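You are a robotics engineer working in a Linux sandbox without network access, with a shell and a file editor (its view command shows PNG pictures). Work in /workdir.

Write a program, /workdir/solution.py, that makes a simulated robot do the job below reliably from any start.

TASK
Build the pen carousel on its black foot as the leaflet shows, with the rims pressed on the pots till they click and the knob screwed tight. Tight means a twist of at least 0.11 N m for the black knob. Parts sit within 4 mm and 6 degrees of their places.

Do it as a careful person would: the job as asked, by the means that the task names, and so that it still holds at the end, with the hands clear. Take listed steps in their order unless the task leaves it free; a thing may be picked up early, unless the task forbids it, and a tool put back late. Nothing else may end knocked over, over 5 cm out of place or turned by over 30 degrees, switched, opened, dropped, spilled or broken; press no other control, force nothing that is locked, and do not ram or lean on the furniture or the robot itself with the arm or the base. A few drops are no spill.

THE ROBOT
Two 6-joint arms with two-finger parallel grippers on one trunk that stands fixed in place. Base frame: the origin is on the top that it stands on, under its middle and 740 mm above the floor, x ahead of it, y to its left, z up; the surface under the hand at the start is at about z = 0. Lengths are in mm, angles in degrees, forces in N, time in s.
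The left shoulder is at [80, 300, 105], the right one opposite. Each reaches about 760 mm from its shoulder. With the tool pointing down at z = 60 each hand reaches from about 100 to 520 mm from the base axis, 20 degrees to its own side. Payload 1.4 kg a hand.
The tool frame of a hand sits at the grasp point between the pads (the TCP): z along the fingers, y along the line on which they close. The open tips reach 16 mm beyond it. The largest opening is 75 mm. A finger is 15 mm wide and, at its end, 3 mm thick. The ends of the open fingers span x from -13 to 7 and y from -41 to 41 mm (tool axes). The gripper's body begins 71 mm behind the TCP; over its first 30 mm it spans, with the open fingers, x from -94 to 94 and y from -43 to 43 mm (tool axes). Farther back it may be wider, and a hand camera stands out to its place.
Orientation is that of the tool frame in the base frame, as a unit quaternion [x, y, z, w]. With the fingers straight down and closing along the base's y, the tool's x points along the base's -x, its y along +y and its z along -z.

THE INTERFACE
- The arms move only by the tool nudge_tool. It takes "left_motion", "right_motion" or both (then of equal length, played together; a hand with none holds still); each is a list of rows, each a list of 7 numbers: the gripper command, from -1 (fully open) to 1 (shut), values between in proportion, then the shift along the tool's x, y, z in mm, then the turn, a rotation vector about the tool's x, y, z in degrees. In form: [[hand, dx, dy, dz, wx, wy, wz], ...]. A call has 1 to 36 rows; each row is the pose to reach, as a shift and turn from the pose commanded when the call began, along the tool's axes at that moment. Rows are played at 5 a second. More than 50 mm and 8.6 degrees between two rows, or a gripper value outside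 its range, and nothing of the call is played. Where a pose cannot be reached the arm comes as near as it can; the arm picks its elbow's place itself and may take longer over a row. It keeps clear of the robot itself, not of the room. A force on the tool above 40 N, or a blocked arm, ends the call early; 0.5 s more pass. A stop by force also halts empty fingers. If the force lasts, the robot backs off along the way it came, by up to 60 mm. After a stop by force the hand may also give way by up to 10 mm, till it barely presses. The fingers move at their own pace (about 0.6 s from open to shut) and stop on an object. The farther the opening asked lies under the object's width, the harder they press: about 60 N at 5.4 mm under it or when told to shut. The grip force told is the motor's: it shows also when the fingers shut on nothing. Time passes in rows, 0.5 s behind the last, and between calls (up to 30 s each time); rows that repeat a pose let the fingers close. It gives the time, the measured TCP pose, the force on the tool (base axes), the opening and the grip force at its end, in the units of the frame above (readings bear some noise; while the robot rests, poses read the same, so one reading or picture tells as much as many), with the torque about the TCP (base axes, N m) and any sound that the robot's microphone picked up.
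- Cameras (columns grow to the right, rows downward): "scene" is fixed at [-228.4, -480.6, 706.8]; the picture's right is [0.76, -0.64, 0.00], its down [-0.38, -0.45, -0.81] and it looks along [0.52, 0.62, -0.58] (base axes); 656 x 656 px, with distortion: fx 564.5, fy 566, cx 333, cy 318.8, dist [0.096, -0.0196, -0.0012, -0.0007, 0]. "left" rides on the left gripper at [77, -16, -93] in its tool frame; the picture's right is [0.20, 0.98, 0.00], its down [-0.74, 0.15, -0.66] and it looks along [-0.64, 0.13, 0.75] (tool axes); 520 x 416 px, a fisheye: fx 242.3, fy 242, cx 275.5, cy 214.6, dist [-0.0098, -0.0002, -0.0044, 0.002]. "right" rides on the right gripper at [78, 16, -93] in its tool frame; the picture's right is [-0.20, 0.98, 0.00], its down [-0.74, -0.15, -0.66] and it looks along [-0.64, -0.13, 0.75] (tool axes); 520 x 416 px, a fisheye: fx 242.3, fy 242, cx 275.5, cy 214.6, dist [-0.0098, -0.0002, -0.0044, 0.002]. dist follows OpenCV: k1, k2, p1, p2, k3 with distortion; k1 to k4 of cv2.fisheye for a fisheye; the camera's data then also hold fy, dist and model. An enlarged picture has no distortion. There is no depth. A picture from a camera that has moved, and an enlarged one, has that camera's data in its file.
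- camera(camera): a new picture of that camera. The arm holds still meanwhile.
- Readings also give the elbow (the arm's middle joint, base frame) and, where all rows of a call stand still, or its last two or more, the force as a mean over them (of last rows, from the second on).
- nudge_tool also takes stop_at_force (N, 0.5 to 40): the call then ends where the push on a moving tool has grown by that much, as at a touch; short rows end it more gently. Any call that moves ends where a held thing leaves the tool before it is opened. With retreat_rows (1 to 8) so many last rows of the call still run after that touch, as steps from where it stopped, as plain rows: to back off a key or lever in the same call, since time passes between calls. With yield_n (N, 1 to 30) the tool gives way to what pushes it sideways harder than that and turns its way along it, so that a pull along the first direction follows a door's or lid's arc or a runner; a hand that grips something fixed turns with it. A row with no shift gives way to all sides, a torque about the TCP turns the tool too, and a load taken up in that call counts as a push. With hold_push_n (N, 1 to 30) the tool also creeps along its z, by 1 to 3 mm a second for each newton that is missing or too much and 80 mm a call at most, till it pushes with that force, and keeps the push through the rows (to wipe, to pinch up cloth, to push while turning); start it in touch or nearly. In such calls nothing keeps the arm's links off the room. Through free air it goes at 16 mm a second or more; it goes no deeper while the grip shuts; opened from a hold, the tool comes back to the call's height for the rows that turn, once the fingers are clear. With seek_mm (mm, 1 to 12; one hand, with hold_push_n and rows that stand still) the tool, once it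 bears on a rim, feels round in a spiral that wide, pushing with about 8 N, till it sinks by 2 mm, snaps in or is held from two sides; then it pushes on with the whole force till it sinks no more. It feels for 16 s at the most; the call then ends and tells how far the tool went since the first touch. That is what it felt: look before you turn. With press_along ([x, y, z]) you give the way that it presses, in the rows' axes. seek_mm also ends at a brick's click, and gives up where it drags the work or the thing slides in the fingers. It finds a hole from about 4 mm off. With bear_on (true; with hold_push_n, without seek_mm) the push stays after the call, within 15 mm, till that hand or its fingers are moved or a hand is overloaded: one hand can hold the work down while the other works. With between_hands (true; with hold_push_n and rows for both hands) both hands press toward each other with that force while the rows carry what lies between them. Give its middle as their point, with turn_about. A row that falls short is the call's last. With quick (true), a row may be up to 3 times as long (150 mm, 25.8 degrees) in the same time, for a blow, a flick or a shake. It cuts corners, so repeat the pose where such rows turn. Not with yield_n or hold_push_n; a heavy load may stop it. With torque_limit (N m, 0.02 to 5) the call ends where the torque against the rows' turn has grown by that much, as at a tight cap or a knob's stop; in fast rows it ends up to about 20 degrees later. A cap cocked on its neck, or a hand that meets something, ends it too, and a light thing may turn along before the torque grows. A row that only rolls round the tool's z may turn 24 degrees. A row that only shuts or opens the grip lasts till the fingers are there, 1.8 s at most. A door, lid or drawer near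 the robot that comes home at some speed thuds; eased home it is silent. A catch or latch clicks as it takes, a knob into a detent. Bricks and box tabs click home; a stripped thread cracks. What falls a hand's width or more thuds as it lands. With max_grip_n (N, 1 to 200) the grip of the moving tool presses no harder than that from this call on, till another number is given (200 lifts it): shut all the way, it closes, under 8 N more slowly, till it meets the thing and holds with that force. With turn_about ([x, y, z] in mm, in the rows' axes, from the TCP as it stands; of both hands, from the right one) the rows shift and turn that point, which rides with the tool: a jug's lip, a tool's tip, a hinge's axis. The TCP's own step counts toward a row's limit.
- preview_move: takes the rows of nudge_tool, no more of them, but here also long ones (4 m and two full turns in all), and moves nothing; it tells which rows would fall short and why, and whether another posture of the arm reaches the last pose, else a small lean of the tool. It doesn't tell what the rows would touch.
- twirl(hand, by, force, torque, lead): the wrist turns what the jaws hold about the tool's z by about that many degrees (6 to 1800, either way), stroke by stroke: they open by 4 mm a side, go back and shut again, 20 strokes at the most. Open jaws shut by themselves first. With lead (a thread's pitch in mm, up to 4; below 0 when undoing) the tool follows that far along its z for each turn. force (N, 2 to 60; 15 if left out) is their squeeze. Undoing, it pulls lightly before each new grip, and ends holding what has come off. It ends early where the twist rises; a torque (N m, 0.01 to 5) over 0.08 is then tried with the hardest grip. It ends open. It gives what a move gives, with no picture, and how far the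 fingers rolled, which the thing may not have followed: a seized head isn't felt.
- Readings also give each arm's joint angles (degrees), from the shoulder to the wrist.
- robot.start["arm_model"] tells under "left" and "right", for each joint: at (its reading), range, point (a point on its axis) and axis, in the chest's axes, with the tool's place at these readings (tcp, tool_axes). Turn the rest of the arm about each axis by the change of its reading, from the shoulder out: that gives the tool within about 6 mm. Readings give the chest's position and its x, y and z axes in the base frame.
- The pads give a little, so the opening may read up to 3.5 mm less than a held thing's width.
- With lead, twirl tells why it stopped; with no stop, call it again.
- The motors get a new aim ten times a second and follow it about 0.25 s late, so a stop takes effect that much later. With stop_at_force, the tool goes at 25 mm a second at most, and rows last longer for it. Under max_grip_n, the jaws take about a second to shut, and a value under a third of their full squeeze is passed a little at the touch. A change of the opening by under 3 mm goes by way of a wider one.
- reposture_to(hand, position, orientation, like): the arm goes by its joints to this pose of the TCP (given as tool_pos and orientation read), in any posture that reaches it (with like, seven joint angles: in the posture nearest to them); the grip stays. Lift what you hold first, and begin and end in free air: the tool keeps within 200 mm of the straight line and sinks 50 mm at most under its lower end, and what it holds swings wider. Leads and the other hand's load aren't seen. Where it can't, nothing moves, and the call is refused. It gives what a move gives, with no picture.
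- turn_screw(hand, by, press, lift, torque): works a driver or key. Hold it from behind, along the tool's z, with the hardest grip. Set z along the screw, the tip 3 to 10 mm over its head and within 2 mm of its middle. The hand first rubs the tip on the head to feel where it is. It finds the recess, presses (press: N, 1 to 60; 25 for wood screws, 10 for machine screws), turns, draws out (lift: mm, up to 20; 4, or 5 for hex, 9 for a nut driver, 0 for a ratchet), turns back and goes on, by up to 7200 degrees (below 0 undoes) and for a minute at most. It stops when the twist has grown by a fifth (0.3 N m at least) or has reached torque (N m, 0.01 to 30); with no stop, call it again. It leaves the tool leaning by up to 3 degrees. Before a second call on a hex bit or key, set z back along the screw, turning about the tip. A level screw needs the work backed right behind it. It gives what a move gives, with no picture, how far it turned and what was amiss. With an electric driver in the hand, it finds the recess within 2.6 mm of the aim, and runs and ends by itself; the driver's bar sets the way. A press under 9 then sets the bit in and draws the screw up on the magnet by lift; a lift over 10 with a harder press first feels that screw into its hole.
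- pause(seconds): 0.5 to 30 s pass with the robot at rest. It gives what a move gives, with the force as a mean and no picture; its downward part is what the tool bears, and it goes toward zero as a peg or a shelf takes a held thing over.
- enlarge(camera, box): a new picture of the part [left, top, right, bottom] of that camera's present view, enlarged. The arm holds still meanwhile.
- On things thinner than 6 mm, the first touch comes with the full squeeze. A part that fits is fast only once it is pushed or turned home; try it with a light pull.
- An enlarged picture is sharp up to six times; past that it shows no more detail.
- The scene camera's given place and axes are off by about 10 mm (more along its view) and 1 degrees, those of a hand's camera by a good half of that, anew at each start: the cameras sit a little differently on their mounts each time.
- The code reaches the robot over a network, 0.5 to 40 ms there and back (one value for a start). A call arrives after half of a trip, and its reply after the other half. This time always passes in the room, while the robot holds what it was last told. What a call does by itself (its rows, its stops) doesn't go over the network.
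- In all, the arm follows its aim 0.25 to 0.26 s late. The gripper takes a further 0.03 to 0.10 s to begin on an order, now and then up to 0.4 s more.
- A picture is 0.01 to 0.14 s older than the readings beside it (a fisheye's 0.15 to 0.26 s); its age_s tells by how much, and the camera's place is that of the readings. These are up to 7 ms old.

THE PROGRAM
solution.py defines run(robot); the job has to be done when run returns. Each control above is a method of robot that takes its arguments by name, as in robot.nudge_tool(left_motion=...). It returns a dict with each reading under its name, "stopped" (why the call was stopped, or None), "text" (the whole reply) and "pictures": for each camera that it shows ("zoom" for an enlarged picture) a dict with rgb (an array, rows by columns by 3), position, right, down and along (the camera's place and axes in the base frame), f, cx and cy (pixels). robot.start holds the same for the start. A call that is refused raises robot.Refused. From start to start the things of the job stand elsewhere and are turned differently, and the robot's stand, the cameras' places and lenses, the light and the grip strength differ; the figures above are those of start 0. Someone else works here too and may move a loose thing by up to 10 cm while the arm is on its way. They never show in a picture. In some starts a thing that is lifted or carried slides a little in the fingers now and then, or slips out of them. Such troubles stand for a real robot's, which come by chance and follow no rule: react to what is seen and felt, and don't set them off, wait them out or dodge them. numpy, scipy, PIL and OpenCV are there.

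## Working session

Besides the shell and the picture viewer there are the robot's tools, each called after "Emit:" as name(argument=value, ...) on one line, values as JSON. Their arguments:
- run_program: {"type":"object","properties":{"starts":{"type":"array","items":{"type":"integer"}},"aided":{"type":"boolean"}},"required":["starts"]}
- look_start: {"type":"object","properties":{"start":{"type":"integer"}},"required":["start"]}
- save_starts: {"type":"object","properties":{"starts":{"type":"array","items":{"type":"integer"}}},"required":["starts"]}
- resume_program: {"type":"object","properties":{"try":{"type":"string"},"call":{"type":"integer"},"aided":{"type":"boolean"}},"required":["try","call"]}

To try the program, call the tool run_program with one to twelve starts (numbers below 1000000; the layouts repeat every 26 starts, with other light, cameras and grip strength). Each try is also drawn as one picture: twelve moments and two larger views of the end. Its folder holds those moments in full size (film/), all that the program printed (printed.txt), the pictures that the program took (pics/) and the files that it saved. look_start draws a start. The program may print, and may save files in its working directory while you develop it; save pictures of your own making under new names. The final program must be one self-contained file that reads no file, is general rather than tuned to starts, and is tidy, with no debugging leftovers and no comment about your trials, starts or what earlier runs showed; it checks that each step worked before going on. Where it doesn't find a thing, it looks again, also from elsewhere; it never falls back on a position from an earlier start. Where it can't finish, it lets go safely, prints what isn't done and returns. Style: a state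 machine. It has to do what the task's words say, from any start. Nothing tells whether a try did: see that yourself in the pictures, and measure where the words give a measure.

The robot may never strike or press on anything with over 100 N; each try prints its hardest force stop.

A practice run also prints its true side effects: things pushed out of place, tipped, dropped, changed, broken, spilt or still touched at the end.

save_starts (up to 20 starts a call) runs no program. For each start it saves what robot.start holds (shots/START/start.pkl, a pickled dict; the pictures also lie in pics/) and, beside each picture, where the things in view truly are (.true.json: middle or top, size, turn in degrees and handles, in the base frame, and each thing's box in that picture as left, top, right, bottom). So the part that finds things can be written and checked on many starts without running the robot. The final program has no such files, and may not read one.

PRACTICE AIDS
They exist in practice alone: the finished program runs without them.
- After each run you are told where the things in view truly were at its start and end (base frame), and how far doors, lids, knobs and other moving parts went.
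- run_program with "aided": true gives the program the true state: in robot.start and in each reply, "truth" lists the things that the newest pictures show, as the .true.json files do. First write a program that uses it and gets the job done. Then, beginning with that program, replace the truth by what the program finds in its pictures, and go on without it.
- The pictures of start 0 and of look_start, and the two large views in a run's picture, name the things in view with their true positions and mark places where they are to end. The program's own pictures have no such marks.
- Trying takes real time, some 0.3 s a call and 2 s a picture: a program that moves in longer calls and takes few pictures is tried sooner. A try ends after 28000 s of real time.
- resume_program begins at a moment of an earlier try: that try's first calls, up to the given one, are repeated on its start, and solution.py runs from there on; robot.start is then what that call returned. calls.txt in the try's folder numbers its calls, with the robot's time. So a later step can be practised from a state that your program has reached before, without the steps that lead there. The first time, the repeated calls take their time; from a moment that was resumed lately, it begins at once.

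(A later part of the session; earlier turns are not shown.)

View /tmp/m.png

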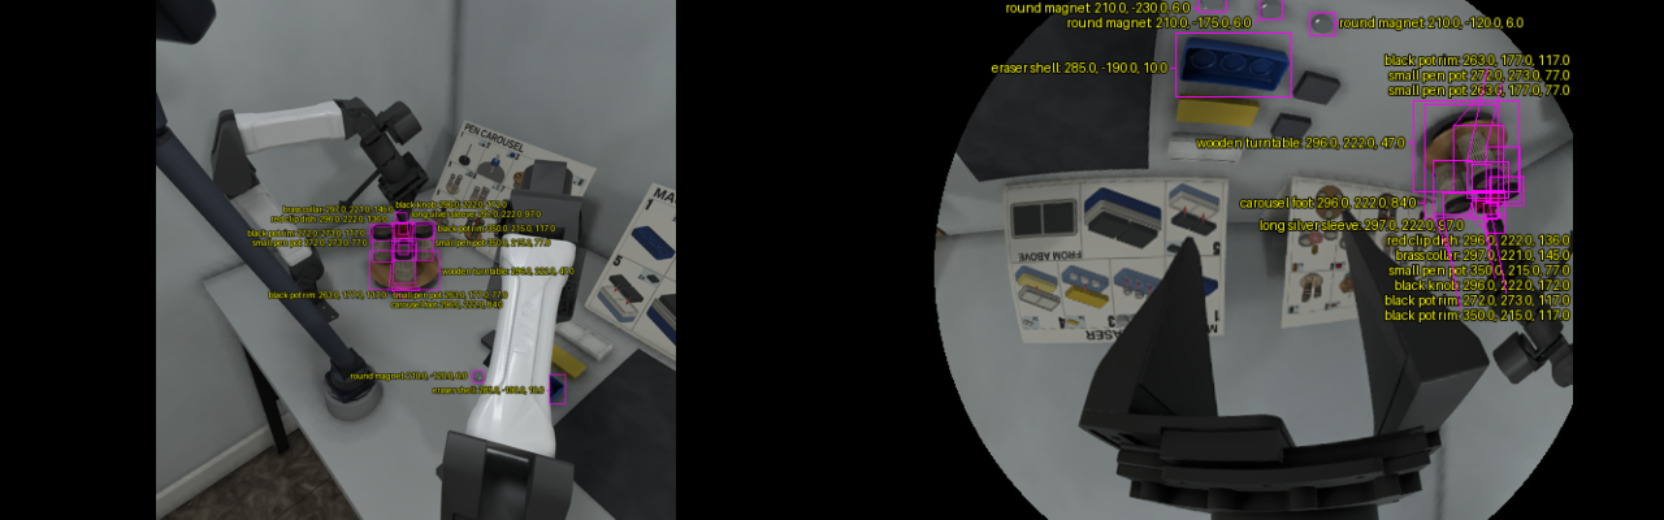

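```bash
cd /workdir && wc -l src/*.py && cat src/10_geometry.py src/20_shapes.py
```

```text
  162 src/10_geometry.py
  169 src/20_shapes.py
  166 src/30_robot_model.py
  230 src/40_vision.py
  297 src/50_world.py
  286 src/60_arm.py
  317 src/70_planner.py
  112 src/80_scout.py
  274 src/90_builder.py
 2013 total
"""Builds the pen carousel on its foot, in the order of the leaflet.

Every part is a solid of revolution. Its outline is fitted to the pictures, and one Kalman filter
turns these fits into the poses of the parts and the errors of the arms and cameras. A state
machine (Builder) fetches each part, lines it up by eye, sets it in place and checks the result.
Lengths are in mm and angles in degrees; poses are 4 x 4 matrices.
"""
import enum
import functools
import itertools
import math
from dataclasses import dataclass

import cv2
import numpy as np
from scipy.sparse.csgraph import dijkstra
from scipy.spatial import ConvexHull
from scipy.spatial.distance import cdist
from scipy.spatial.transform import Rotation

# ---------------------------------------------------------------------------------------------
# Poses
# ---------------------------------------------------------------------------------------------

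RAD = math.pi / 180
UP = np.array([0.0, 0.0, 1.0])
norm = np.linalg.norm


def rot_x(angle):
    c, s = math.cos(angle * RAD), math.sin(angle * RAD)
    return np.array([[1, 0, 0], [0, c, -s], [0, s, c]])


def rot_y(angle):
    c, s = math.cos(angle * RAD), math.sin(angle * RAD)
    return np.array([[c, 0, s], [0, 1, 0], [-s, 0, c]])


def rot_z(angle):
    c, s = math.cos(angle * RAD), math.sin(angle * RAD)
    return np.array([[c, -s, 0], [s, c, 0], [0, 0, 1]])


def make_pose(position=(0, 0, 0), rotation=None):
    pose = np.eye(4)
    pose[:3, 3] = position
    if rotation is not None:
        pose[:3, :3] = rotation
    return pose


def inverse(pose):
    return make_pose(-pose[:3, :3].T @ pose[:3, 3], pose[:3, :3].T)


def transform(pose, points):
    return np.asarray(points, float) @ pose[:3, :3].T + pose[:3, 3]


def shifted(pose, shift):
    return make_pose(pose[:3, 3] + shift, pose[:3, :3])


def twist_pose(twist):
    """The pose of a twist: a shift and a rotation vector."""
    return make_pose(twist[:3], cv2.Rodrigues(twist[3:] * RAD)[0])


def pose_twist(pose):
    return np.r_[pose[:3, 3], Rotation.from_matrix(pose[:3, :3]).as_rotvec(degrees=True)]


def wrap(angle, period=360):
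    return (angle + period / 2) % period - period / 2


def heading(vector):
    return math.atan2(vector[1], vector[0]) / RAD


def lean(pose):
    """The angle between a pose's z axis and the vertical."""
    return math.acos(min(1.0, max(-1.0, pose[2, 2]))) / RAD


def unit(vectors):
    return vectors / (norm(vectors, axis=-1, keepdims=True) + 1e-12)


# ---------------------------------------------------------------------------------------------
# The Kalman filter
# ---------------------------------------------------------------------------------------------

class Frame:
    """A pose, and how it moves (as a twist in its own axes) with the filter's unknowns."""

    def __init__(self, pose, slope=None):
        self.pose = pose
        self.slope = np.zeros((6, Belief.SIZE)) if slope is None else slope

    @staticmethod
    def carry(slope, pose):
        back, (x, y, z) = pose[:3, :3].T, pose[:3, 3] * RAD
        lever = np.array([[0, z, -y], [-z, 0, x], [y, -x, 0]])
        return np.vstack([back @ (slope[:3] + lever @ slope[3:]), back @ slope[3:]])

    def __matmul__(self, other):
        return Frame(self.pose @ other.pose, self.carry(self.slope, other.pose) + other.slope)

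    def inverse(self):
        back = inverse(self.pose)
        return Frame(back, -self.carry(self.slope, back))


class Belief:
    """Mean and covariance of all unknowns, handed out in slots of six."""

    SIZE = 174

    def __init__(self):
        self.mean = np.zeros(self.SIZE)
        self.cov = np.zeros((self.SIZE, self.SIZE))
        self.used = 0

    def slot(self, sigma=0.0, mean=0.0):
        slot = slice(self.used, self.used + 6)
        self.used += 6
        self.reset(slot, sigma)
        self.mean[slot] = mean
        return slot

    def reset(self, slot, sigma, keep=0.0):
        """Forgets a slot, all but the share `keep`."""
        self.mean[slot] *= keep
        self.cov[slot] *= keep
        self.cov[:, slot] *= keep
        self.loosen(slot, np.multiply(sigma, math.sqrt(1 - keep ** 2)))

    def loosen(self, slot, sigma, pose=np.eye(4)):
        """Adds doubt to a slot. The sigmas hold in axes in which the slot's own have this pose."""
        root = Frame.carry(np.eye(6) * sigma, pose)
        self.cov[slot, slot] += root @ root.T

    def frame(self, slot):
        frame = Frame(twist_pose(self.mean[slot]))
        frame.slope[:, slot] = np.eye(6)
        frame.slope[:3, slot.start:slot.start + 3] = frame.pose[:3, :3].T
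        return frame

    def spread(self, frame):
        return frame.slope @ self.cov @ frame.slope.T

    def update(self, frame, information, pull):
        """Takes in a measurement of a frame's twist, given in information form."""
        cross = self.cov @ frame.slope.T
        gain = cross @ np.linalg.inv(np.eye(6) + information @ frame.slope @ cross)
        self.mean += gain @ pull
        self.cov -= gain @ information @ cross.T
        self.cov = (self.cov + self.cov.T) / 2


# ---------------------------------------------------------------------------------------------
# The shapes of the parts
# ---------------------------------------------------------------------------------------------

class Solid:
    """A solid of revolution about a vertical axis through `at`.

    profile: its section as (radius, height) corners; circles: the sharp edges (radius, height);
    walls: the faces that show as straight outlines (radius, height, radius, height).
    """

    CELLS = 4

    def __init__(self, profile, circles, walls=(), at=(0, 0), coloured=True):
        self.profile = np.array(profile, float)
        self.circles, self.walls, self.coloured = circles, walls, coloured
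        self.at = np.array([*at, 0.0])
        self.radius, self.top = self.profile.max(0)
        middle = int(self.radius * self.CELLS) + 12
        grid = np.zeros((int(self.top * self.CELLS) + 12, 2 * middle), np.uint8)
        for side in (1, -1):
            corners = self.profile * [side * self.CELLS, self.CELLS] + [middle, 4]
            cv2.fillPoly(grid, [np.round(corners * 16).astype(np.int32)], 1, shift=4)
        self.inside = cv2.erode(grid, np.ones((3, 3), np.uint8))[:, middle:] > 0

    def hides(self, points, eye):
        """Which of the points it hides from the eye."""
        start = points - self.at
        length = norm(eye - points, axis=1)
        ray = (eye - points) / length[:, None]
        a = (ray[:, :2] ** 2).sum(1) + 1e-9
        b = (start[:, :2] * ray[:, :2]).sum(1)
        root = np.sqrt(np.maximum(b * b - a * ((start[:, :2] ** 2).sum(1) - self.radius ** 2), 0))
        ends = (np.array([[0], [self.top]]) - start[:, 2]) / (ray[:, 2] + 1e-12)
        enter = np.maximum(np.maximum((-b - root) / a, ends.min(0)), 1.0)
        leave = np.minimum(np.minimum((-b + root) / a, ends.max(0)), length)
        hidden = leave > enter
        if hidden.any():
            steps = np.linspace(enter[hidden], leave[hidden], 48, axis=1)
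            way = (start[hidden, None] + steps[..., None] * ray[hidden, None]) * self.CELLS
            rows = np.round(way[..., 2] + 4).astype(int)
            columns = np.round(np.hypot(way[..., 0], way[..., 1])).astype(int)
            hidden[hidden] = self.inside[rows, columns].any(1)
        return hidden

    def curves(self, eye, spacing):
        """Points and tangents of each circle and of each wall's two outlines."""
        for radius, height in self.circles:
            count = int(np.clip(2 * math.pi * radius / spacing, 10, 100))
            angle = np.linspace(0, 2 * math.pi, count, endpoint=False)
            c, s, zero = np.cos(angle), np.sin(angle), np.zeros(count)
            yield self.at + np.stack([radius * c, radius * s, height + zero], 1), np.stack([-s, c, zero], 1)
        eye = eye - self.at
        distance = math.hypot(eye[0], eye[1]) + 1e-9
        for r0, z0, r1, z1 in self.walls:
            flare = (r1 - r0) / (z1 - z0)
            cosine = (r0 + flare * (eye[2] - z0)) / distance
            count = int(np.clip((z1 - z0) * distance / norm(eye - z1 * UP) / spacing, 1, 50))
            rise = (z1 - z0) * (np.arange(count if abs(cosine) < 1 else 0) + 0.5)[:, None] / count
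            points, tangents = [], []
            for side in (1, -1):
                out = rot_z(heading(eye) + side * math.acos(min(1, max(-1, cosine))) / RAD)[:, 0]
                points.append(self.at + r0 * out + z0 * UP + rise * (UP + flare * out))
                tangents.append(np.ones_like(rise) * (UP + flare * out))
            yield np.vstack(points), np.vstack(tangents)

    def skin(self, spacing):
        """Points spread evenly over its surface, each followed by its normal."""
        rows = []
        for a, b in zip(self.profile, np.roll(self.profile, -1, 0)):
            index = np.arange(round(math.pi * (a[0] + b[0]) * norm(b - a) / spacing ** 2))[:, None]
            corner, along = a + (0.15 + 0.7 * (index + 0.5) / max(len(index), 1)) * (b - a), unit(b - a)
            out = np.hstack([np.cos(2.4 * index), np.sin(2.4 * index), 0 * index])
            rows.append(np.hstack([self.at + corner[:, :1] * out + corner[:, 1:] * UP, along[1] * out - along[0] * UP]))
        return np.vstack(rows)


@dataclass
class Outline:
    """Points on a thing's visible edges, in its own axes, with the curve that each belongs to."""

    points: np.ndarray
    tangents: np.ndarray
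    outward: np.ndarray
    curve: np.ndarray

    def only(self, chosen):
        return Outline(self.points[chosen], self.tangents[chosen], self.outward[chosen], self.curve[chosen])


class Kind:
    """A kind of part. It is gripped `grip_height` over its bottom, where it is `width` wide."""

    def __init__(self, name, colour, solids, width=0.0, grip_height=0.0, squeeze=15):
        self.name, self.colour, self.solids = name, colour, solids
        self.width, self.grip_height, self.squeeze = width, grip_height, squeeze
        self.radius, self.opening = solids[0].radius, width + 16
        self.height = max(solid.top for solid in solids)
        spacing = math.sqrt(self.radius * (self.radius + solids[0].top)) / 5
        self.skin, self.normals = np.hsplit(np.vstack([solid.skin(spacing) for solid in solids if solid.coloured]), 2)

    def hides(self, points, eye):
        return np.any([solid.hides(points, eye) for solid in self.solids], 0)

    def columns(self, pose):
        """Upright cylinders (x, y, radius, top) that cover it at a pose."""
        for solid in self.solids:
            low, high = transform(pose, [solid.at, solid.at + solid.top * UP])
            yield (*(low + high)[:2] / 2, solid.radius + norm((high - low)[:2]) / 2,
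                   max(low[2], high[2]) + solid.radius * math.sin(lean(pose) * RAD))

    def facing(self, eye):
        """The points of its surface that face the eye squarely enough to show their colour."""
        points = self.skin[(unit(eye - self.skin) * self.normals).sum(1) > 0.5]
        return points[~self.hides(points, eye)]

    def outline(self, eye, spacing):
        curves = [(points, tangents, unit((points - solid.at) * [1, 1, 0]))
                  for solid in self.solids for points, tangents in solid.curves(eye, spacing)]
        number = np.repeat(np.arange(len(curves)), [len(curve[0]) for curve in curves])
        outline = Outline(*(np.vstack(column) for column in zip(*curves)), number)
        return outline.only(~self.hides(outline.points, eye))


BORE = 5.35
POST_TOP = 168.0
FOOT_TOP = 16.0
DISC_TOP = 6.0
SOCKET_TOP = 18.0
DISH_FLOOR = 3.0
RIM_DEPTH = 8.0
SOCKETS = [rot_z(angle) @ [55.0, 0, 0] for angle in (90, 210, 330)]


def tube(radius, height, base=0.0):
    return Solid([(BORE, 0), (radius, 0), (radius, height), (BORE + 1.2, height), (BORE, height - 1.2)],
                 [(radius - 0.1, height - 0.2), (radius - 0.1, base + 0.2), (BORE, height - 1.2)],
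                 [(radius, base, radius, height)])


def socket(at):
    return Solid([(25.5, 0), (29, 0), (29, SOCKET_TOP), (25.5, SOCKET_TOP)],
                 [(29, SOCKET_TOP), (25.5, SOCKET_TOP), (29, DISC_TOP)], [(29, DISC_TOP, 29, SOCKET_TOP)], at[:2])


FOOT = Kind("foot", "black", [
    Solid([(0, 0), (60, 0), (60, FOOT_TOP), (0, FOOT_TOP)], [(60, 0), (59.5, FOOT_TOP - 1)], [(60, 0, 60, 13)]),
    Solid([(0, 0), (5, 0), (5, 157), (3, 159), (3, POST_TOP), (0, POST_TOP)], [],
          [(5, 30, 5, 157), (3, 159, 3, 167)], coloured=False)])
RING = Kind("blue ring", "blue", [tube(17, 12)], 34, 12)
TURNTABLE = Kind("turntable", "wood", [
    Solid([(0, 0), (87, 0), (87, DISC_TOP), (0, DISC_TOP)], [(87, 0), (87, DISC_TOP)]),
    tube(12, 38, DISC_TOP), *map(socket, SOCKETS)], 24, 28, squeeze=40)
POT = Kind("pot", "beige", [
    Solid([(0, 0), (23.5, 0), (26, 85), (24.5, 85), (22, 2), (0, 2)],
          [(26, 85), (24.5, 85), (23.5, 0)], [(23.5, 0, 26, 85)])], 52, 76)
RIM = Kind("rim", "black", [
    Solid([(26, 0), (29.2, 0), (28, 12), (23.2, 12), (23.2, RIM_DEPTH), (26, RIM_DEPTH)],
          [(28, 11.9), (23.2, 12), (29, 0), (26.1, 0)], [(29.2, 0, 28, 12)])], 58, 12)
SLEEVE = Kind("sleeve", "silver", [tube(10.5, 62)], 21, 56)
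DISH = Kind("dish", "red", [
    Solid([(BORE, 0), (22, 0), (26, 3), (26, 15), (23.5, 15), (23.5, DISH_FLOOR), (BORE, DISH_FLOOR)],
          [(26, 15), (23.5, 15), (26, 3), (BORE, 0)], [(26, 3, 26, 15)])], 52, 13)
COLLAR = Kind("collar", "brass", [tube(9.5, 26)], 19, 21)
KNOB = Kind("knob", "black", [
    Solid([(0, 0), (9, 0), (9, 6), (14.4, 8.6), (15, 22), (13, 26), (0, 26)], [(13.1, 25.8), (14.4, 8.6), (9, 0)],
          [(9, 0, 9, 6), (14.6, 8.6, 15, 22), (15, 22, 13, 26)])], 30, 17)
```

```bash
cd /workdir && cat src/30_robot_model.py src/50_world.py
```

```text
# ---------------------------------------------------------------------------------------------
# The shape of the robot
# ---------------------------------------------------------------------------------------------

JOINT_LOW = np.array([-148.0, -88, 26, -88, 2, -118])
JOINT_HIGH = np.array([173.0, 118, 175, 88, 178, 118])
UPPER_ARM, FOREARM, FOREARM_KINK, WRIST_LINK = 264.0, 252.24, 13.76, 74.3
WRIST_TO_TCP = np.array([44.0, 0, 166])
PAD = np.array([-1.0, 0, 10])
FULL_OPENING = 75.0
BORNE_MASSES = np.array([[0, 0, 0, 0], [1.3, 0.9, 0.8, 0.7], [0, 0.9, 0.8, 0.7],
                         [0, 0, 0.8, 0.7], [0, 0, 0, 0.7], [0, 0, 0, 0.7]])


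def arm_base(side):
    return np.array([60, 300 * side, 105.1])


def arm_chain(joints, side):
    """The tool's pose, and a point on each joint's axis with that axis, seen from the arm's base."""
    turn = rot_z(-side * joints[0])
    shoulder = 20 * turn[:, 0]
    elbow = shoulder + UPPER_ARM * (turn @ rot_y(joints[1])[:, 2])
    pitch = elbow + FOREARM * (turn @ rot_y(joints[1] + joints[2] - FOREARM_KINK)[:, 2])
    link = turn @ rot_y(joints[1] + joints[2] + joints[3])
    wrist = pitch + WRIST_LINK * link[:, 2]
    tool = link @ rot_x(-side * (joints[4] - 90)) @ rot_z(-side * joints[5])
    points = np.array([np.zeros(3), shoulder, elbow, pitch, wrist, wrist])
    axes = np.array([-side * UP, turn[:, 1], turn[:, 1], turn[:, 1], -side * link[:, 0], -side * tool[:, 2]])
    return make_pose(wrist + tool @ WRIST_TO_TCP, tool), points, axes


def arm_joints(tool, side):
    """The joint angles for a tool pose seen from the arm's base, or None if it is too far."""
    wrist = tool[:3, 3] - tool[:3, :3] @ WRIST_TO_TCP
    bearing = heading(wrist)
    local = rot_z(-bearing) @ tool[:3, :3]
    pitch = math.atan2(local[0, 2], local[2, 2]) % (2 * math.pi)
    out = math.hypot(wrist[0], wrist[1]) - 20 - WRIST_LINK * math.sin(pitch)
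    up = wrist[2] - WRIST_LINK * math.cos(pitch)
    cosine = (out ** 2 + up ** 2 - UPPER_ARM ** 2 - FOREARM ** 2) / (2 * UPPER_ARM * FOREARM)
    if abs(cosine) > 1:
        return None
    bend = math.acos(cosine)
    lift = (math.atan2(out, up) - math.atan2(FOREARM * math.sin(bend), UPPER_ARM + FOREARM * cosine)) / RAD
    elbow = bend / RAD + FOREARM_KINK
    return np.array([-side * bearing, lift, elbow, pitch / RAD - lift - elbow,
                     90 + side * math.asin(min(1.0, max(-1.0, local[1, 2]))) / RAD,
                     -side * math.atan2(local[1, 0], local[1, 1]) / RAD])


def arm_jacobian(joints, side):
    """The tool's twist, in base axes, for one degree of each joint."""
    tool, points, axes = arm_chain(joints, side)
    return np.hstack([np.cross(axes, tool[:3, 3] - points) * RAD, axes]).T


def gravity_load(joints, side):
    """About how many newton metres the arm's own weight puts on each joint."""
    tool, points, axes = arm_chain(joints, side)
    centres = np.array([(points[1] + points[2]) / 2, (points[2] + points[3]) / 2, points[4],
                        transform(tool, [-39, 0, -86])])
    lever = BORNE_MASSES @ centres - BORNE_MASSES.sum(1)[:, None] * points
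    return 0.0098 * (lever[:, 0] * axes[:, 1] - lever[:, 1] * axes[:, 0])


def hand_rotation(azimuth, tilt, roll=0.0):
    """Fingers down, the camera's side toward `azimuth`, then that side lowered by `tilt`."""
    return rot_z(azimuth) @ rot_y(tilt) @ rot_x(180 + roll)


def hand_pose(pad, azimuth, tilt):
    """The tool's pose that puts the middle of the pads at a point."""
    rotation = hand_rotation(azimuth, tilt)
    return make_pose(pad - rotation @ PAD, rotation)


def box_corners(*spans):
    return np.array(list(itertools.product(*spans)), float)


# A finger is given as (tool x, distance from its pad's face, tool z).
FINGER_CORNERS = np.array([[5.54, 2.77, 16.06], [5.64, 7.55, -11.69], [6.86, 22.27, -49.88], [4.91, 0.1, 15.96],
                           [-5.7, 0.12, 15.97], [-18.46, 0.08, 1.49], [-49.63, 2.15, -33.12]])
FINGER_EDGES = [(0, 1, 14), (1, 2, 24), (3, 0, 3), (3, 4, 6), (4, 5, 10), (5, 6, 14)]
FINGER_HULLS = [ConvexHull(np.vstack(layers)).equations for layers in (
    [box_corners((-6, 5.5), (0, 3), (16,)), box_corners((-31, 5.7), (0, 7.6), (-12,))],
    [box_corners((-31, 5.7), (0, 7.6), (-12,)), box_corners((-68, 7), (2, 23), (-50, -62))])]
PALM_HULL = ConvexHull(box_corners((-98, 9), (-62, 62), (-90, -59))).equations


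def finger_outline(opening):
    """The edges of the open fingers that stand out against the background for the hand's camera."""
    points, tangents = [], []
    for side in (1, -1):
        corners = (FINGER_CORNERS + [0, opening / 2, 0]) * [1, side, 1]
        for a, b, count in FINGER_EDGES:
            points.append(np.linspace(corners[a], corners[b], count + 4)[2:-2])
            tangents.append(np.tile(unit(corners[b] - corners[a]), (count, 1)))
    curve = np.repeat(np.arange(len(points)), [len(edge) for edge in points])
    points = np.vstack(points)
    return Outline(points, np.vstack(tangents), unit(points * [0, 1, 0]), curve)


def hull_hides(planes, points, eye, margin):
    start = points @ planes[:, :3].T + planes[:, 3] - margin
    end = planes[:, :3] @ eye + planes[:, 3] - margin
    crossing = start / (start - end + 1e-12)
    enter = np.where(end < start, crossing, 0).max(1)
    leave = np.where(end > start, crossing, 1).min(1)
    return np.maximum(enter, 0) < np.minimum(leave, 1)


def gripper_hides(points, eye, opening, margin):
    """Which points the gripper hides from the eye, all in the tool's axes."""
    hidden = hull_hides(PALM_HULL, points, eye, margin)
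    for side, planes in itertools.product((1, -1), FINGER_HULLS):
        mirror, pad = np.array([1, side, 1]), np.array([0, opening / 2, 0])
        hidden |= hull_hides(planes, points * mirror - pad, eye * mirror - pad, margin)
    return hidden


def finger_balls():
    balls = []
    for z in (14.5, 9, 3, -4, -12, -21, -31, -42, -54):
        radius = np.interp(z, (-50, -12, 16), (11.5, 3.8, 1.5))
        back = np.interp(z, (-54, -35, 16), (-97, -53, -6))
        count = math.ceil((6 - back) / (5 + radius))
        balls += [(x, radius, z, radius) for x in np.linspace(back + radius, 6 - radius, count)]
    return np.array(balls)


FINGER_BALLS = finger_balls()
PALM_BALLS = np.array([(x, y, -75, 15) for x in np.linspace(-84, -5, 6) for y in np.linspace(-30, 30, 5)]
                      + [(-44, 0, z, 31) for z in (-100, -122, -144, -166)] + [(-80, 0, -98, 22)])


@functools.lru_cache
def hand_balls(opening, side):
    """Balls (x, y, z, radius) that cover the fingers, then the palm and camera, in the tool's axes."""
    finger = FINGER_BALLS + [0, opening / 2, 0, 0]
    stalk = np.linspace((-12, 0, -123, 8), (75, -15 * side, -105, 8), 9)
    return np.vstack([finger, finger * [1, -1, 1, 1], PALM_BALLS, stalk, [(87, -17 * side, -102, 20)]])


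def ball_gaps(points, balls):
    return (cdist(points, balls[:, :3]) - balls[:, 3]).min(1)


def own_gap(joints, side):
    """The room between the hand, fully open, and its own arm's base and upper arm."""
    tool, points, _ = arm_chain(joints, side)
    hand = hand_balls(FULL_OPENING, side)
    arm = np.vstack([np.linspace((0, 0, -70, 46), (0, 0, 0, 46), 3), np.linspace((*points[1], 40), (*points[2], 40), 9)])
    return (ball_gaps(transform(tool, hand[:, :3]), arm) - hand[:, 3]).min()


def link_balls(points, axes, side):
    """Balls that cover the arm from its shoulder to its wrist."""
    motor = 60 * side * axes[4]
    heel = points[2] + 60 * Rotation.from_rotvec((FOREARM_KINK - 90) * RAD * axes[2]).apply(unit(points[3] - points[2]))
    centres = np.vstack([np.linspace(points[1], points[2], 8), np.linspace(heel, points[3], 8),
                         (points[3] + points[4] + motor) / 2, points[4] + motor])
    return np.c_[centres, [40] * 7 + [54, 57, 45, 38, 36, 34, 34, 34, 40, 38, 38]]


# ---------------------------------------------------------------------------------------------
# What is where
# ---------------------------------------------------------------------------------------------

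class Thing:
    """A part. Its pose is kept relative to what carries it: a hand, another part or (None) the table."""

    def __init__(self, kind, belief):
        self.kind, self.belief, self.slot = kind, belief, belief.slot()
        self.carrier = self.offset = self.last_seen = None
        self.built_in = False
        self.witnesses = set()

    @property
    def known(self):
        return self.offset is not None

    @property
    def held(self):
        return isinstance(self.carrier, Arm)

    def put(self, offset, sigma, carrier=None):
        self.offset, self.carrier = offset, carrier
        self.belief.reset(self.slot, sigma)

    def forget(self):
        self.last_seen = self.position
        self.carrier = self.offset = None
        self.built_in = False
        self.witnesses = set()

    def loosen(self, sigma):
        self.belief.loosen(self.slot, sigma)

    def may_have_slid(self, amount=1.0):
        """Allows for sliding between the pads, and for turning about the line that joins them."""
        self.offset = self.offset @ twist_pose(self.belief.mean[self.slot])
        self.belief.mean[self.slot] = 0
        self.belief.loosen(self.slot, amount * np.array([2, 0.2, 2, 0.6, 4, 0.6]), shifted(self.offset, -PAD))
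        self.loosen([0, 0, 0, 0, 0, 3 * amount * (self.kind is TURNTABLE)])

    def frame(self):
        own = Frame(self.offset) @ self.belief.frame(self.slot)
        return self.carrier.frame() @ own if self.carrier else own

    @property
    def pose(self):
        own = self.offset @ twist_pose(self.belief.mean[self.slot])
        return self.carrier.pose @ own if self.carrier else own

    @property
    def position(self):
        return self.pose[:3, 3]

    def corners(self):
        span = (-self.kind.radius, self.kind.radius)
        return transform(self.pose, box_corners(span, span, (0, self.kind.height)) * [0.8, 0.8, 1])


class Camera:
    """A camera, fixed in the room or riding on an arm."""

    def __init__(self, robot, name, belief, arm=None):
        picture = robot.start["pictures"].get(name) or robot.camera(camera=name)["pictures"][name]
        self.robot, self.name, self.belief, self.arm = robot, name, belief, arm
        self.lens, self.cast = Lens(picture), colour_cast(picture)
        self.mount = inverse(arm.read_pose()) @ picture_pose(picture) if arm else picture_pose(picture)
        self.slot = belief.slot([5, 5, 5, 0.4, 0.4, 0.4] if arm else [8, 8, 14, 0.7, 0.7, 0.7])

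    def on_mount(self):
        return Frame(self.mount) @ self.belief.frame(self.slot)

    def frame(self):
        return self.arm.frame() @ self.on_mount() if self.arm else self.on_mount()

    def wide(self):
        return View(self.robot.camera(camera=self.name)["pictures"][self.name], self)

    def enlarged(self, middle, size):
        size = int(np.clip(size, self.lens.size.max() / 6, self.lens.size.min()))
        left, top = (int(v) for v in np.clip(middle - size / 2, 0, self.lens.size - size))
        reply = self.robot.enlarge(camera=self.name, box=[left, top, left + size, top + size])
        return View(reply["pictures"]["zoom"], self)

    def close_up(self, points, margin=8):
        """An enlarged picture that shows these points, and at least 90 mm of the scene."""
        points = transform(inverse(self.frame().pose), points)
        pixels = np.clip(self.lens.project(points), 0, self.lens.size)
        least = 90 * self.lens.focal[0] / norm(points.mean(0))
        return self.enlarged((pixels.min(0) + pixels.max(0)) / 2, max(np.ptp(pixels, axis=0).max() + 2 * margin, least))


class World:
    """The arms, cameras and parts, and how pictures correct what is believed of them."""

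    GOOD_FIT = 0.5

    def __init__(self, robot):
        self.belief = Belief()
        self.heard = ""
        self.arms = []
        self.arms += [Arm(robot, name, self) for name in ("left", "right")]
        self.scene = Camera(robot, "scene", self.belief)
        self.cameras = [self.scene] + [arm.camera for arm in self.arms]
        kinds = [FOOT, RING, TURNTABLE, POT, POT, POT, RIM, RIM, RIM, SLEEVE, DISH, COLLAR, KNOB]
        self.things = [Thing(kind, self.belief) for kind in kinds]
        self.foot, self.turntable = self.all(FOOT)[0], self.all(TURNTABLE)[0]
        self.posts, self.ground, self.fence = [], None, None
        self.sides = np.array([-425.0, 425.0])
        self.draw_fence()

    def other(self, arm):
        return self.arms[arm is self.arms[0]]

    def draw_fence(self):
        """Notes where there is sure to be no wall: over the ground that the robot and the parts take up."""
        def ring(columns):
            return [(x + radius * math.cos(angle), y + radius * math.sin(angle))
                    for x, y, radius, _ in columns for angle in np.arange(8) * math.pi / 4]

        for thing in self.known():
            if len(thing.witnesses) > 1 and thing.last_seen is None:
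                self.posts += ring(thing.kind.columns(thing.pose))
                self.sides = np.sort([*self.sides, thing.position[1] - 95, thing.position[1] + 95])[[0, -1]]
        stands = ring((x, arm.base[1], 60, 0) for arm in self.arms for x in (60, 260))
        self.ground = ConvexHull(self.posts or stands).equations
        self.fence = ConvexHull(self.posts + stands).equations

    def all(self, kind):
        return [thing for thing in self.things if thing.kind is kind]

    def known(self):
        return [thing for thing in self.things if thing.known]

    def layout(self):
        """The pose of each part that is known and not in a hand."""
        return {thing: thing.pose for thing in self.known() if not thing.held}

    def screen(self, camera, but=None):
        """A function that tells which points the arms and the known parts hide from a camera."""
        eye = camera.frame().pose[:3, 3]
        parts = [(thing.kind, inverse(thing.pose), transform(thing.pose, UP * thing.kind.height / 2))
                 for thing in self.known() if thing is not but]
        hands = [(inverse(arm.pose), arm.opening, 0.7 if arm is camera.arm else 2.0) for arm in self.arms]
        balls = np.vstack([arm.shadow_balls(with_camera=arm is not camera.arm) for arm in self.arms] + [MAST_BALLS])

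        def passes_within(points, centres, radii):
            ray = points - eye
            share = np.clip((centres - eye) @ ray.T / (ray ** 2).sum(1), 0, 1)
            return norm(eye + share[..., None] * ray - centres[:, None], axis=2) < radii[:, None]

        def hidden(points):
            result = passes_within(points, balls[:, :3], balls[:, 3]).any(0)
            for back, opening, margin in hands:
                result |= gripper_hides(transform(back, points), transform(back, eye), opening, margin)
            for kind, back, middle in parts:
                if passes_within(points, middle[None], np.hypot([kind.radius], kind.height / 2)).any():
                    result |= kind.hides(transform(back, points), transform(back, eye))
            return result

        return hidden

    def match(self, view, kind, pose, spread, hidden, least=0.3, guesses=2, promise=0.1):
        """Looks for a part near a pose, given in the camera's axes.

        Gives the share of its outline that would show there, and the best fit or None.
        """
        camera = view.camera.frame().pose
        pixel = norm(transform(pose, UP * kind.height / 2)) / view.lens.focal[0]

        def showing(at, points):
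            chosen = view.lens.shows(transform(at, points))
            if chosen.any():
                chosen[chosen] = ~hidden(transform(camera @ at, points[chosen]))
            return chosen

        def whole_outline(at):
            return kind.outline(inverse(at)[:3, 3], max(2.5 * pixel, kind.radius / 16))

        def outline_at(at):
            outline = whole_outline(at)
            return outline.only(showing(at, outline.points))

        def skin_at(at):
            skin = kind.facing(inverse(at)[:3, 3])
            return skin[showing(at, skin)]

        if kind.radius < 4 * pixel or not view.lens.shows(transform(pose, [0 * UP, kind.height * UP]), -200).any():
            return 0.0, None
        outline = whole_outline(pose)
        chosen = showing(pose, outline.points)
        seen = float(chosen.mean())
        if seen < least or chosen.sum() < 14:
            return 0.0, None
        skin = skin_at(pose)
        starts, step = view.guesses(pose, spread, outline.only(chosen), skin, kind.colour if len(skin) > 5 else None, guesses)
        best = None
        for twist, score in starts:
            if score < max(promise, 0.7 * starts[0][1]):
                break
            match = view.fit(pose, spread, outline_at, twist, 1.6 * step)
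            if match:
                at = pose @ twist_pose(match.twist)
                skin = view.lens.project(transform(at, skin_at(at)))
                match.colour = float(sample(view.colour_map(kind.colour), skin[None]).mean()) if len(skin) > 5 else 1.0
                match.seen = seen
                if best is None or match.quality > best.quality + 0.03:
                    best = match
        return seen, best

    def track(self, view, thing, least=0.3):
        """Measures a known part in a picture: True if it is there, False if not, None if it doesn't show."""
        frame = view.camera.frame().inverse() @ thing.frame()
        spread = 1.5 * self.belief.spread(frame) + np.diag([0.3, 0.3, 0.3, 0.2, 0.2, 0.0]) ** 2
        seen, match = self.match(view, thing.kind, frame.pose, spread, self.screen(view.camera, thing), least)
        found = match is not None and match.quality > self.GOOD_FIT and match.surprise < 25
        trace("track", self, view, thing, frame, seen, match, found)
        if found:
            self.belief.update(frame, match.information, match.pull)
            thing.witnesses.add(view.camera)
            return True
        return False if seen > 0.55 else None

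    def track_all(self, view, but=None):
        """Measures every known part, those first that cannot be mistaken for another."""
        order = [TURNTABLE, DISH, RING, FOOT, COLLAR, POT, RIM, KNOB, SLEEVE]
        things = sorted(self.known(), key=lambda thing: order.index(thing.kind))
        return {thing: self.track(view, thing) for thing in things if thing is not but}

    def exposure(self, camera, thing):
        """The share of a part's outline that a camera can see."""
        eye = camera.frame().pose
        points = transform(thing.pose, thing.kind.outline(transform(inverse(thing.pose), eye[:3, 3]), 5).points)
        return float(np.mean(camera.lens.shows(transform(inverse(eye), points)) & ~self.screen(camera, thing)(points)))

    def inspect(self, thing, witnesses=1):
        """Takes close-ups of a part until so many cameras have found it. Answers like track."""
        results = []
        for exposure, _, camera in sorted(((self.exposure(c, thing), c.name, c) for c in self.cameras), reverse=True):
            if exposure > 0.3 and results.count(True) < witnesses:
                results.append(self.track(camera.close_up(thing.corners(), 15), thing))
        if results.count(True) >= witnesses or (True in results and False not in results):
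            return True
        return False if False in results else None

    def find_fingers(self, arm):
        """Measures where the camera sits on the hand by the outline of the open fingers."""
        outline = finger_outline(arm.opening)
        view = arm.camera.close_up(transform(arm.pose, outline.points), margin=20)
        frame = arm.camera.on_mount().inverse()
        spread = self.belief.spread(frame) + 0.01 * np.eye(6)

        def outline_at(at):
            return outline.only(view.lens.shows(transform(at, outline.points)))

        starts, step = view.guesses(frame.pose, spread, outline, count=6)
        matches = [view.fit(frame.pose, spread, outline_at, twist, 1.6 * step) for twist, _ in starts]
        match = max(filter(None, matches), key=lambda m: m.support, default=None)
        trace("fingers", arm, match)
        if match is None or match.support < 0.65:
            return False
        self.belief.update(frame, match.information, match.pull)
        return True

    def candidates(self, view, kind, spots, but=None):
        """Where in a picture an upright part of this kind may stand, near these spots: (quality, pose) pairs."""
        camera = view.camera.frame().pose
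        back, hidden = inverse(camera), self.screen(view.camera, but)
        middles = transform(back, spots + UP * kind.solids[0].top / 2)
        pixels = view.lens.project(middles)
        reach = (SPOT_STEP * 0.7 + kind.radius) * view.lens.focal[0] / norm(middles, axis=1)
        telltale = view.colour_map("black" if kind is SLEEVE else kind.colour)
        least = 25 if kind is SLEEVE else 0.45 * kind.radius ** 2
        sigma = SPOT_STEP / 4.6
        spread = np.diag([sigma, sigma, 0.5, 0.5, 0.5, 20 if kind is TURNTABLE else 0]) ** 2
        found = []
        for index in np.flatnonzero(view.lens.shows(middles, -20)):
            (left, top), (right, bottom) = np.maximum([pixels[index] - reach[index], pixels[index] + reach[index]], 0).astype(int)
            if telltale[top:bottom, left:right].sum() * (norm(middles[index]) / view.lens.focal[0]) ** 2 < least:
                continue
            pose = make_pose(spots[index])
            _, match = self.match(view, kind, back @ pose, spread, lambda points: np.zeros(len(points), bool), promise=0.2)
            if match and match.quality > 0.3:
                pose = pose @ twist_pose(match.twist * [1, 1, 0, 0, 0, 1])
                ray = unit(transform(inverse(pose), camera[:3, 3])) * norm(middles[index]) * 0.02
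                near = np.diag([1.5, 1.5, 0.5, 1, 1, 3 if kind is TURNTABLE else 0]) ** 2
                near[:3, :3] += np.outer(ray, ray)
                seen, match = self.match(view, kind, back @ pose, near, hidden, least=0.4, guesses=1)
                if match and match.quality > 0.4:
                    found.append((match.quality * (0.75 + 0.25 * seen), pose))
        return found


SPOT_STEP = 50.0
MAST_BALLS = np.array([(0, 0, z, 24) for z in range(60, 900, 25)] + [(0, 0, 25, 50)], float)
```

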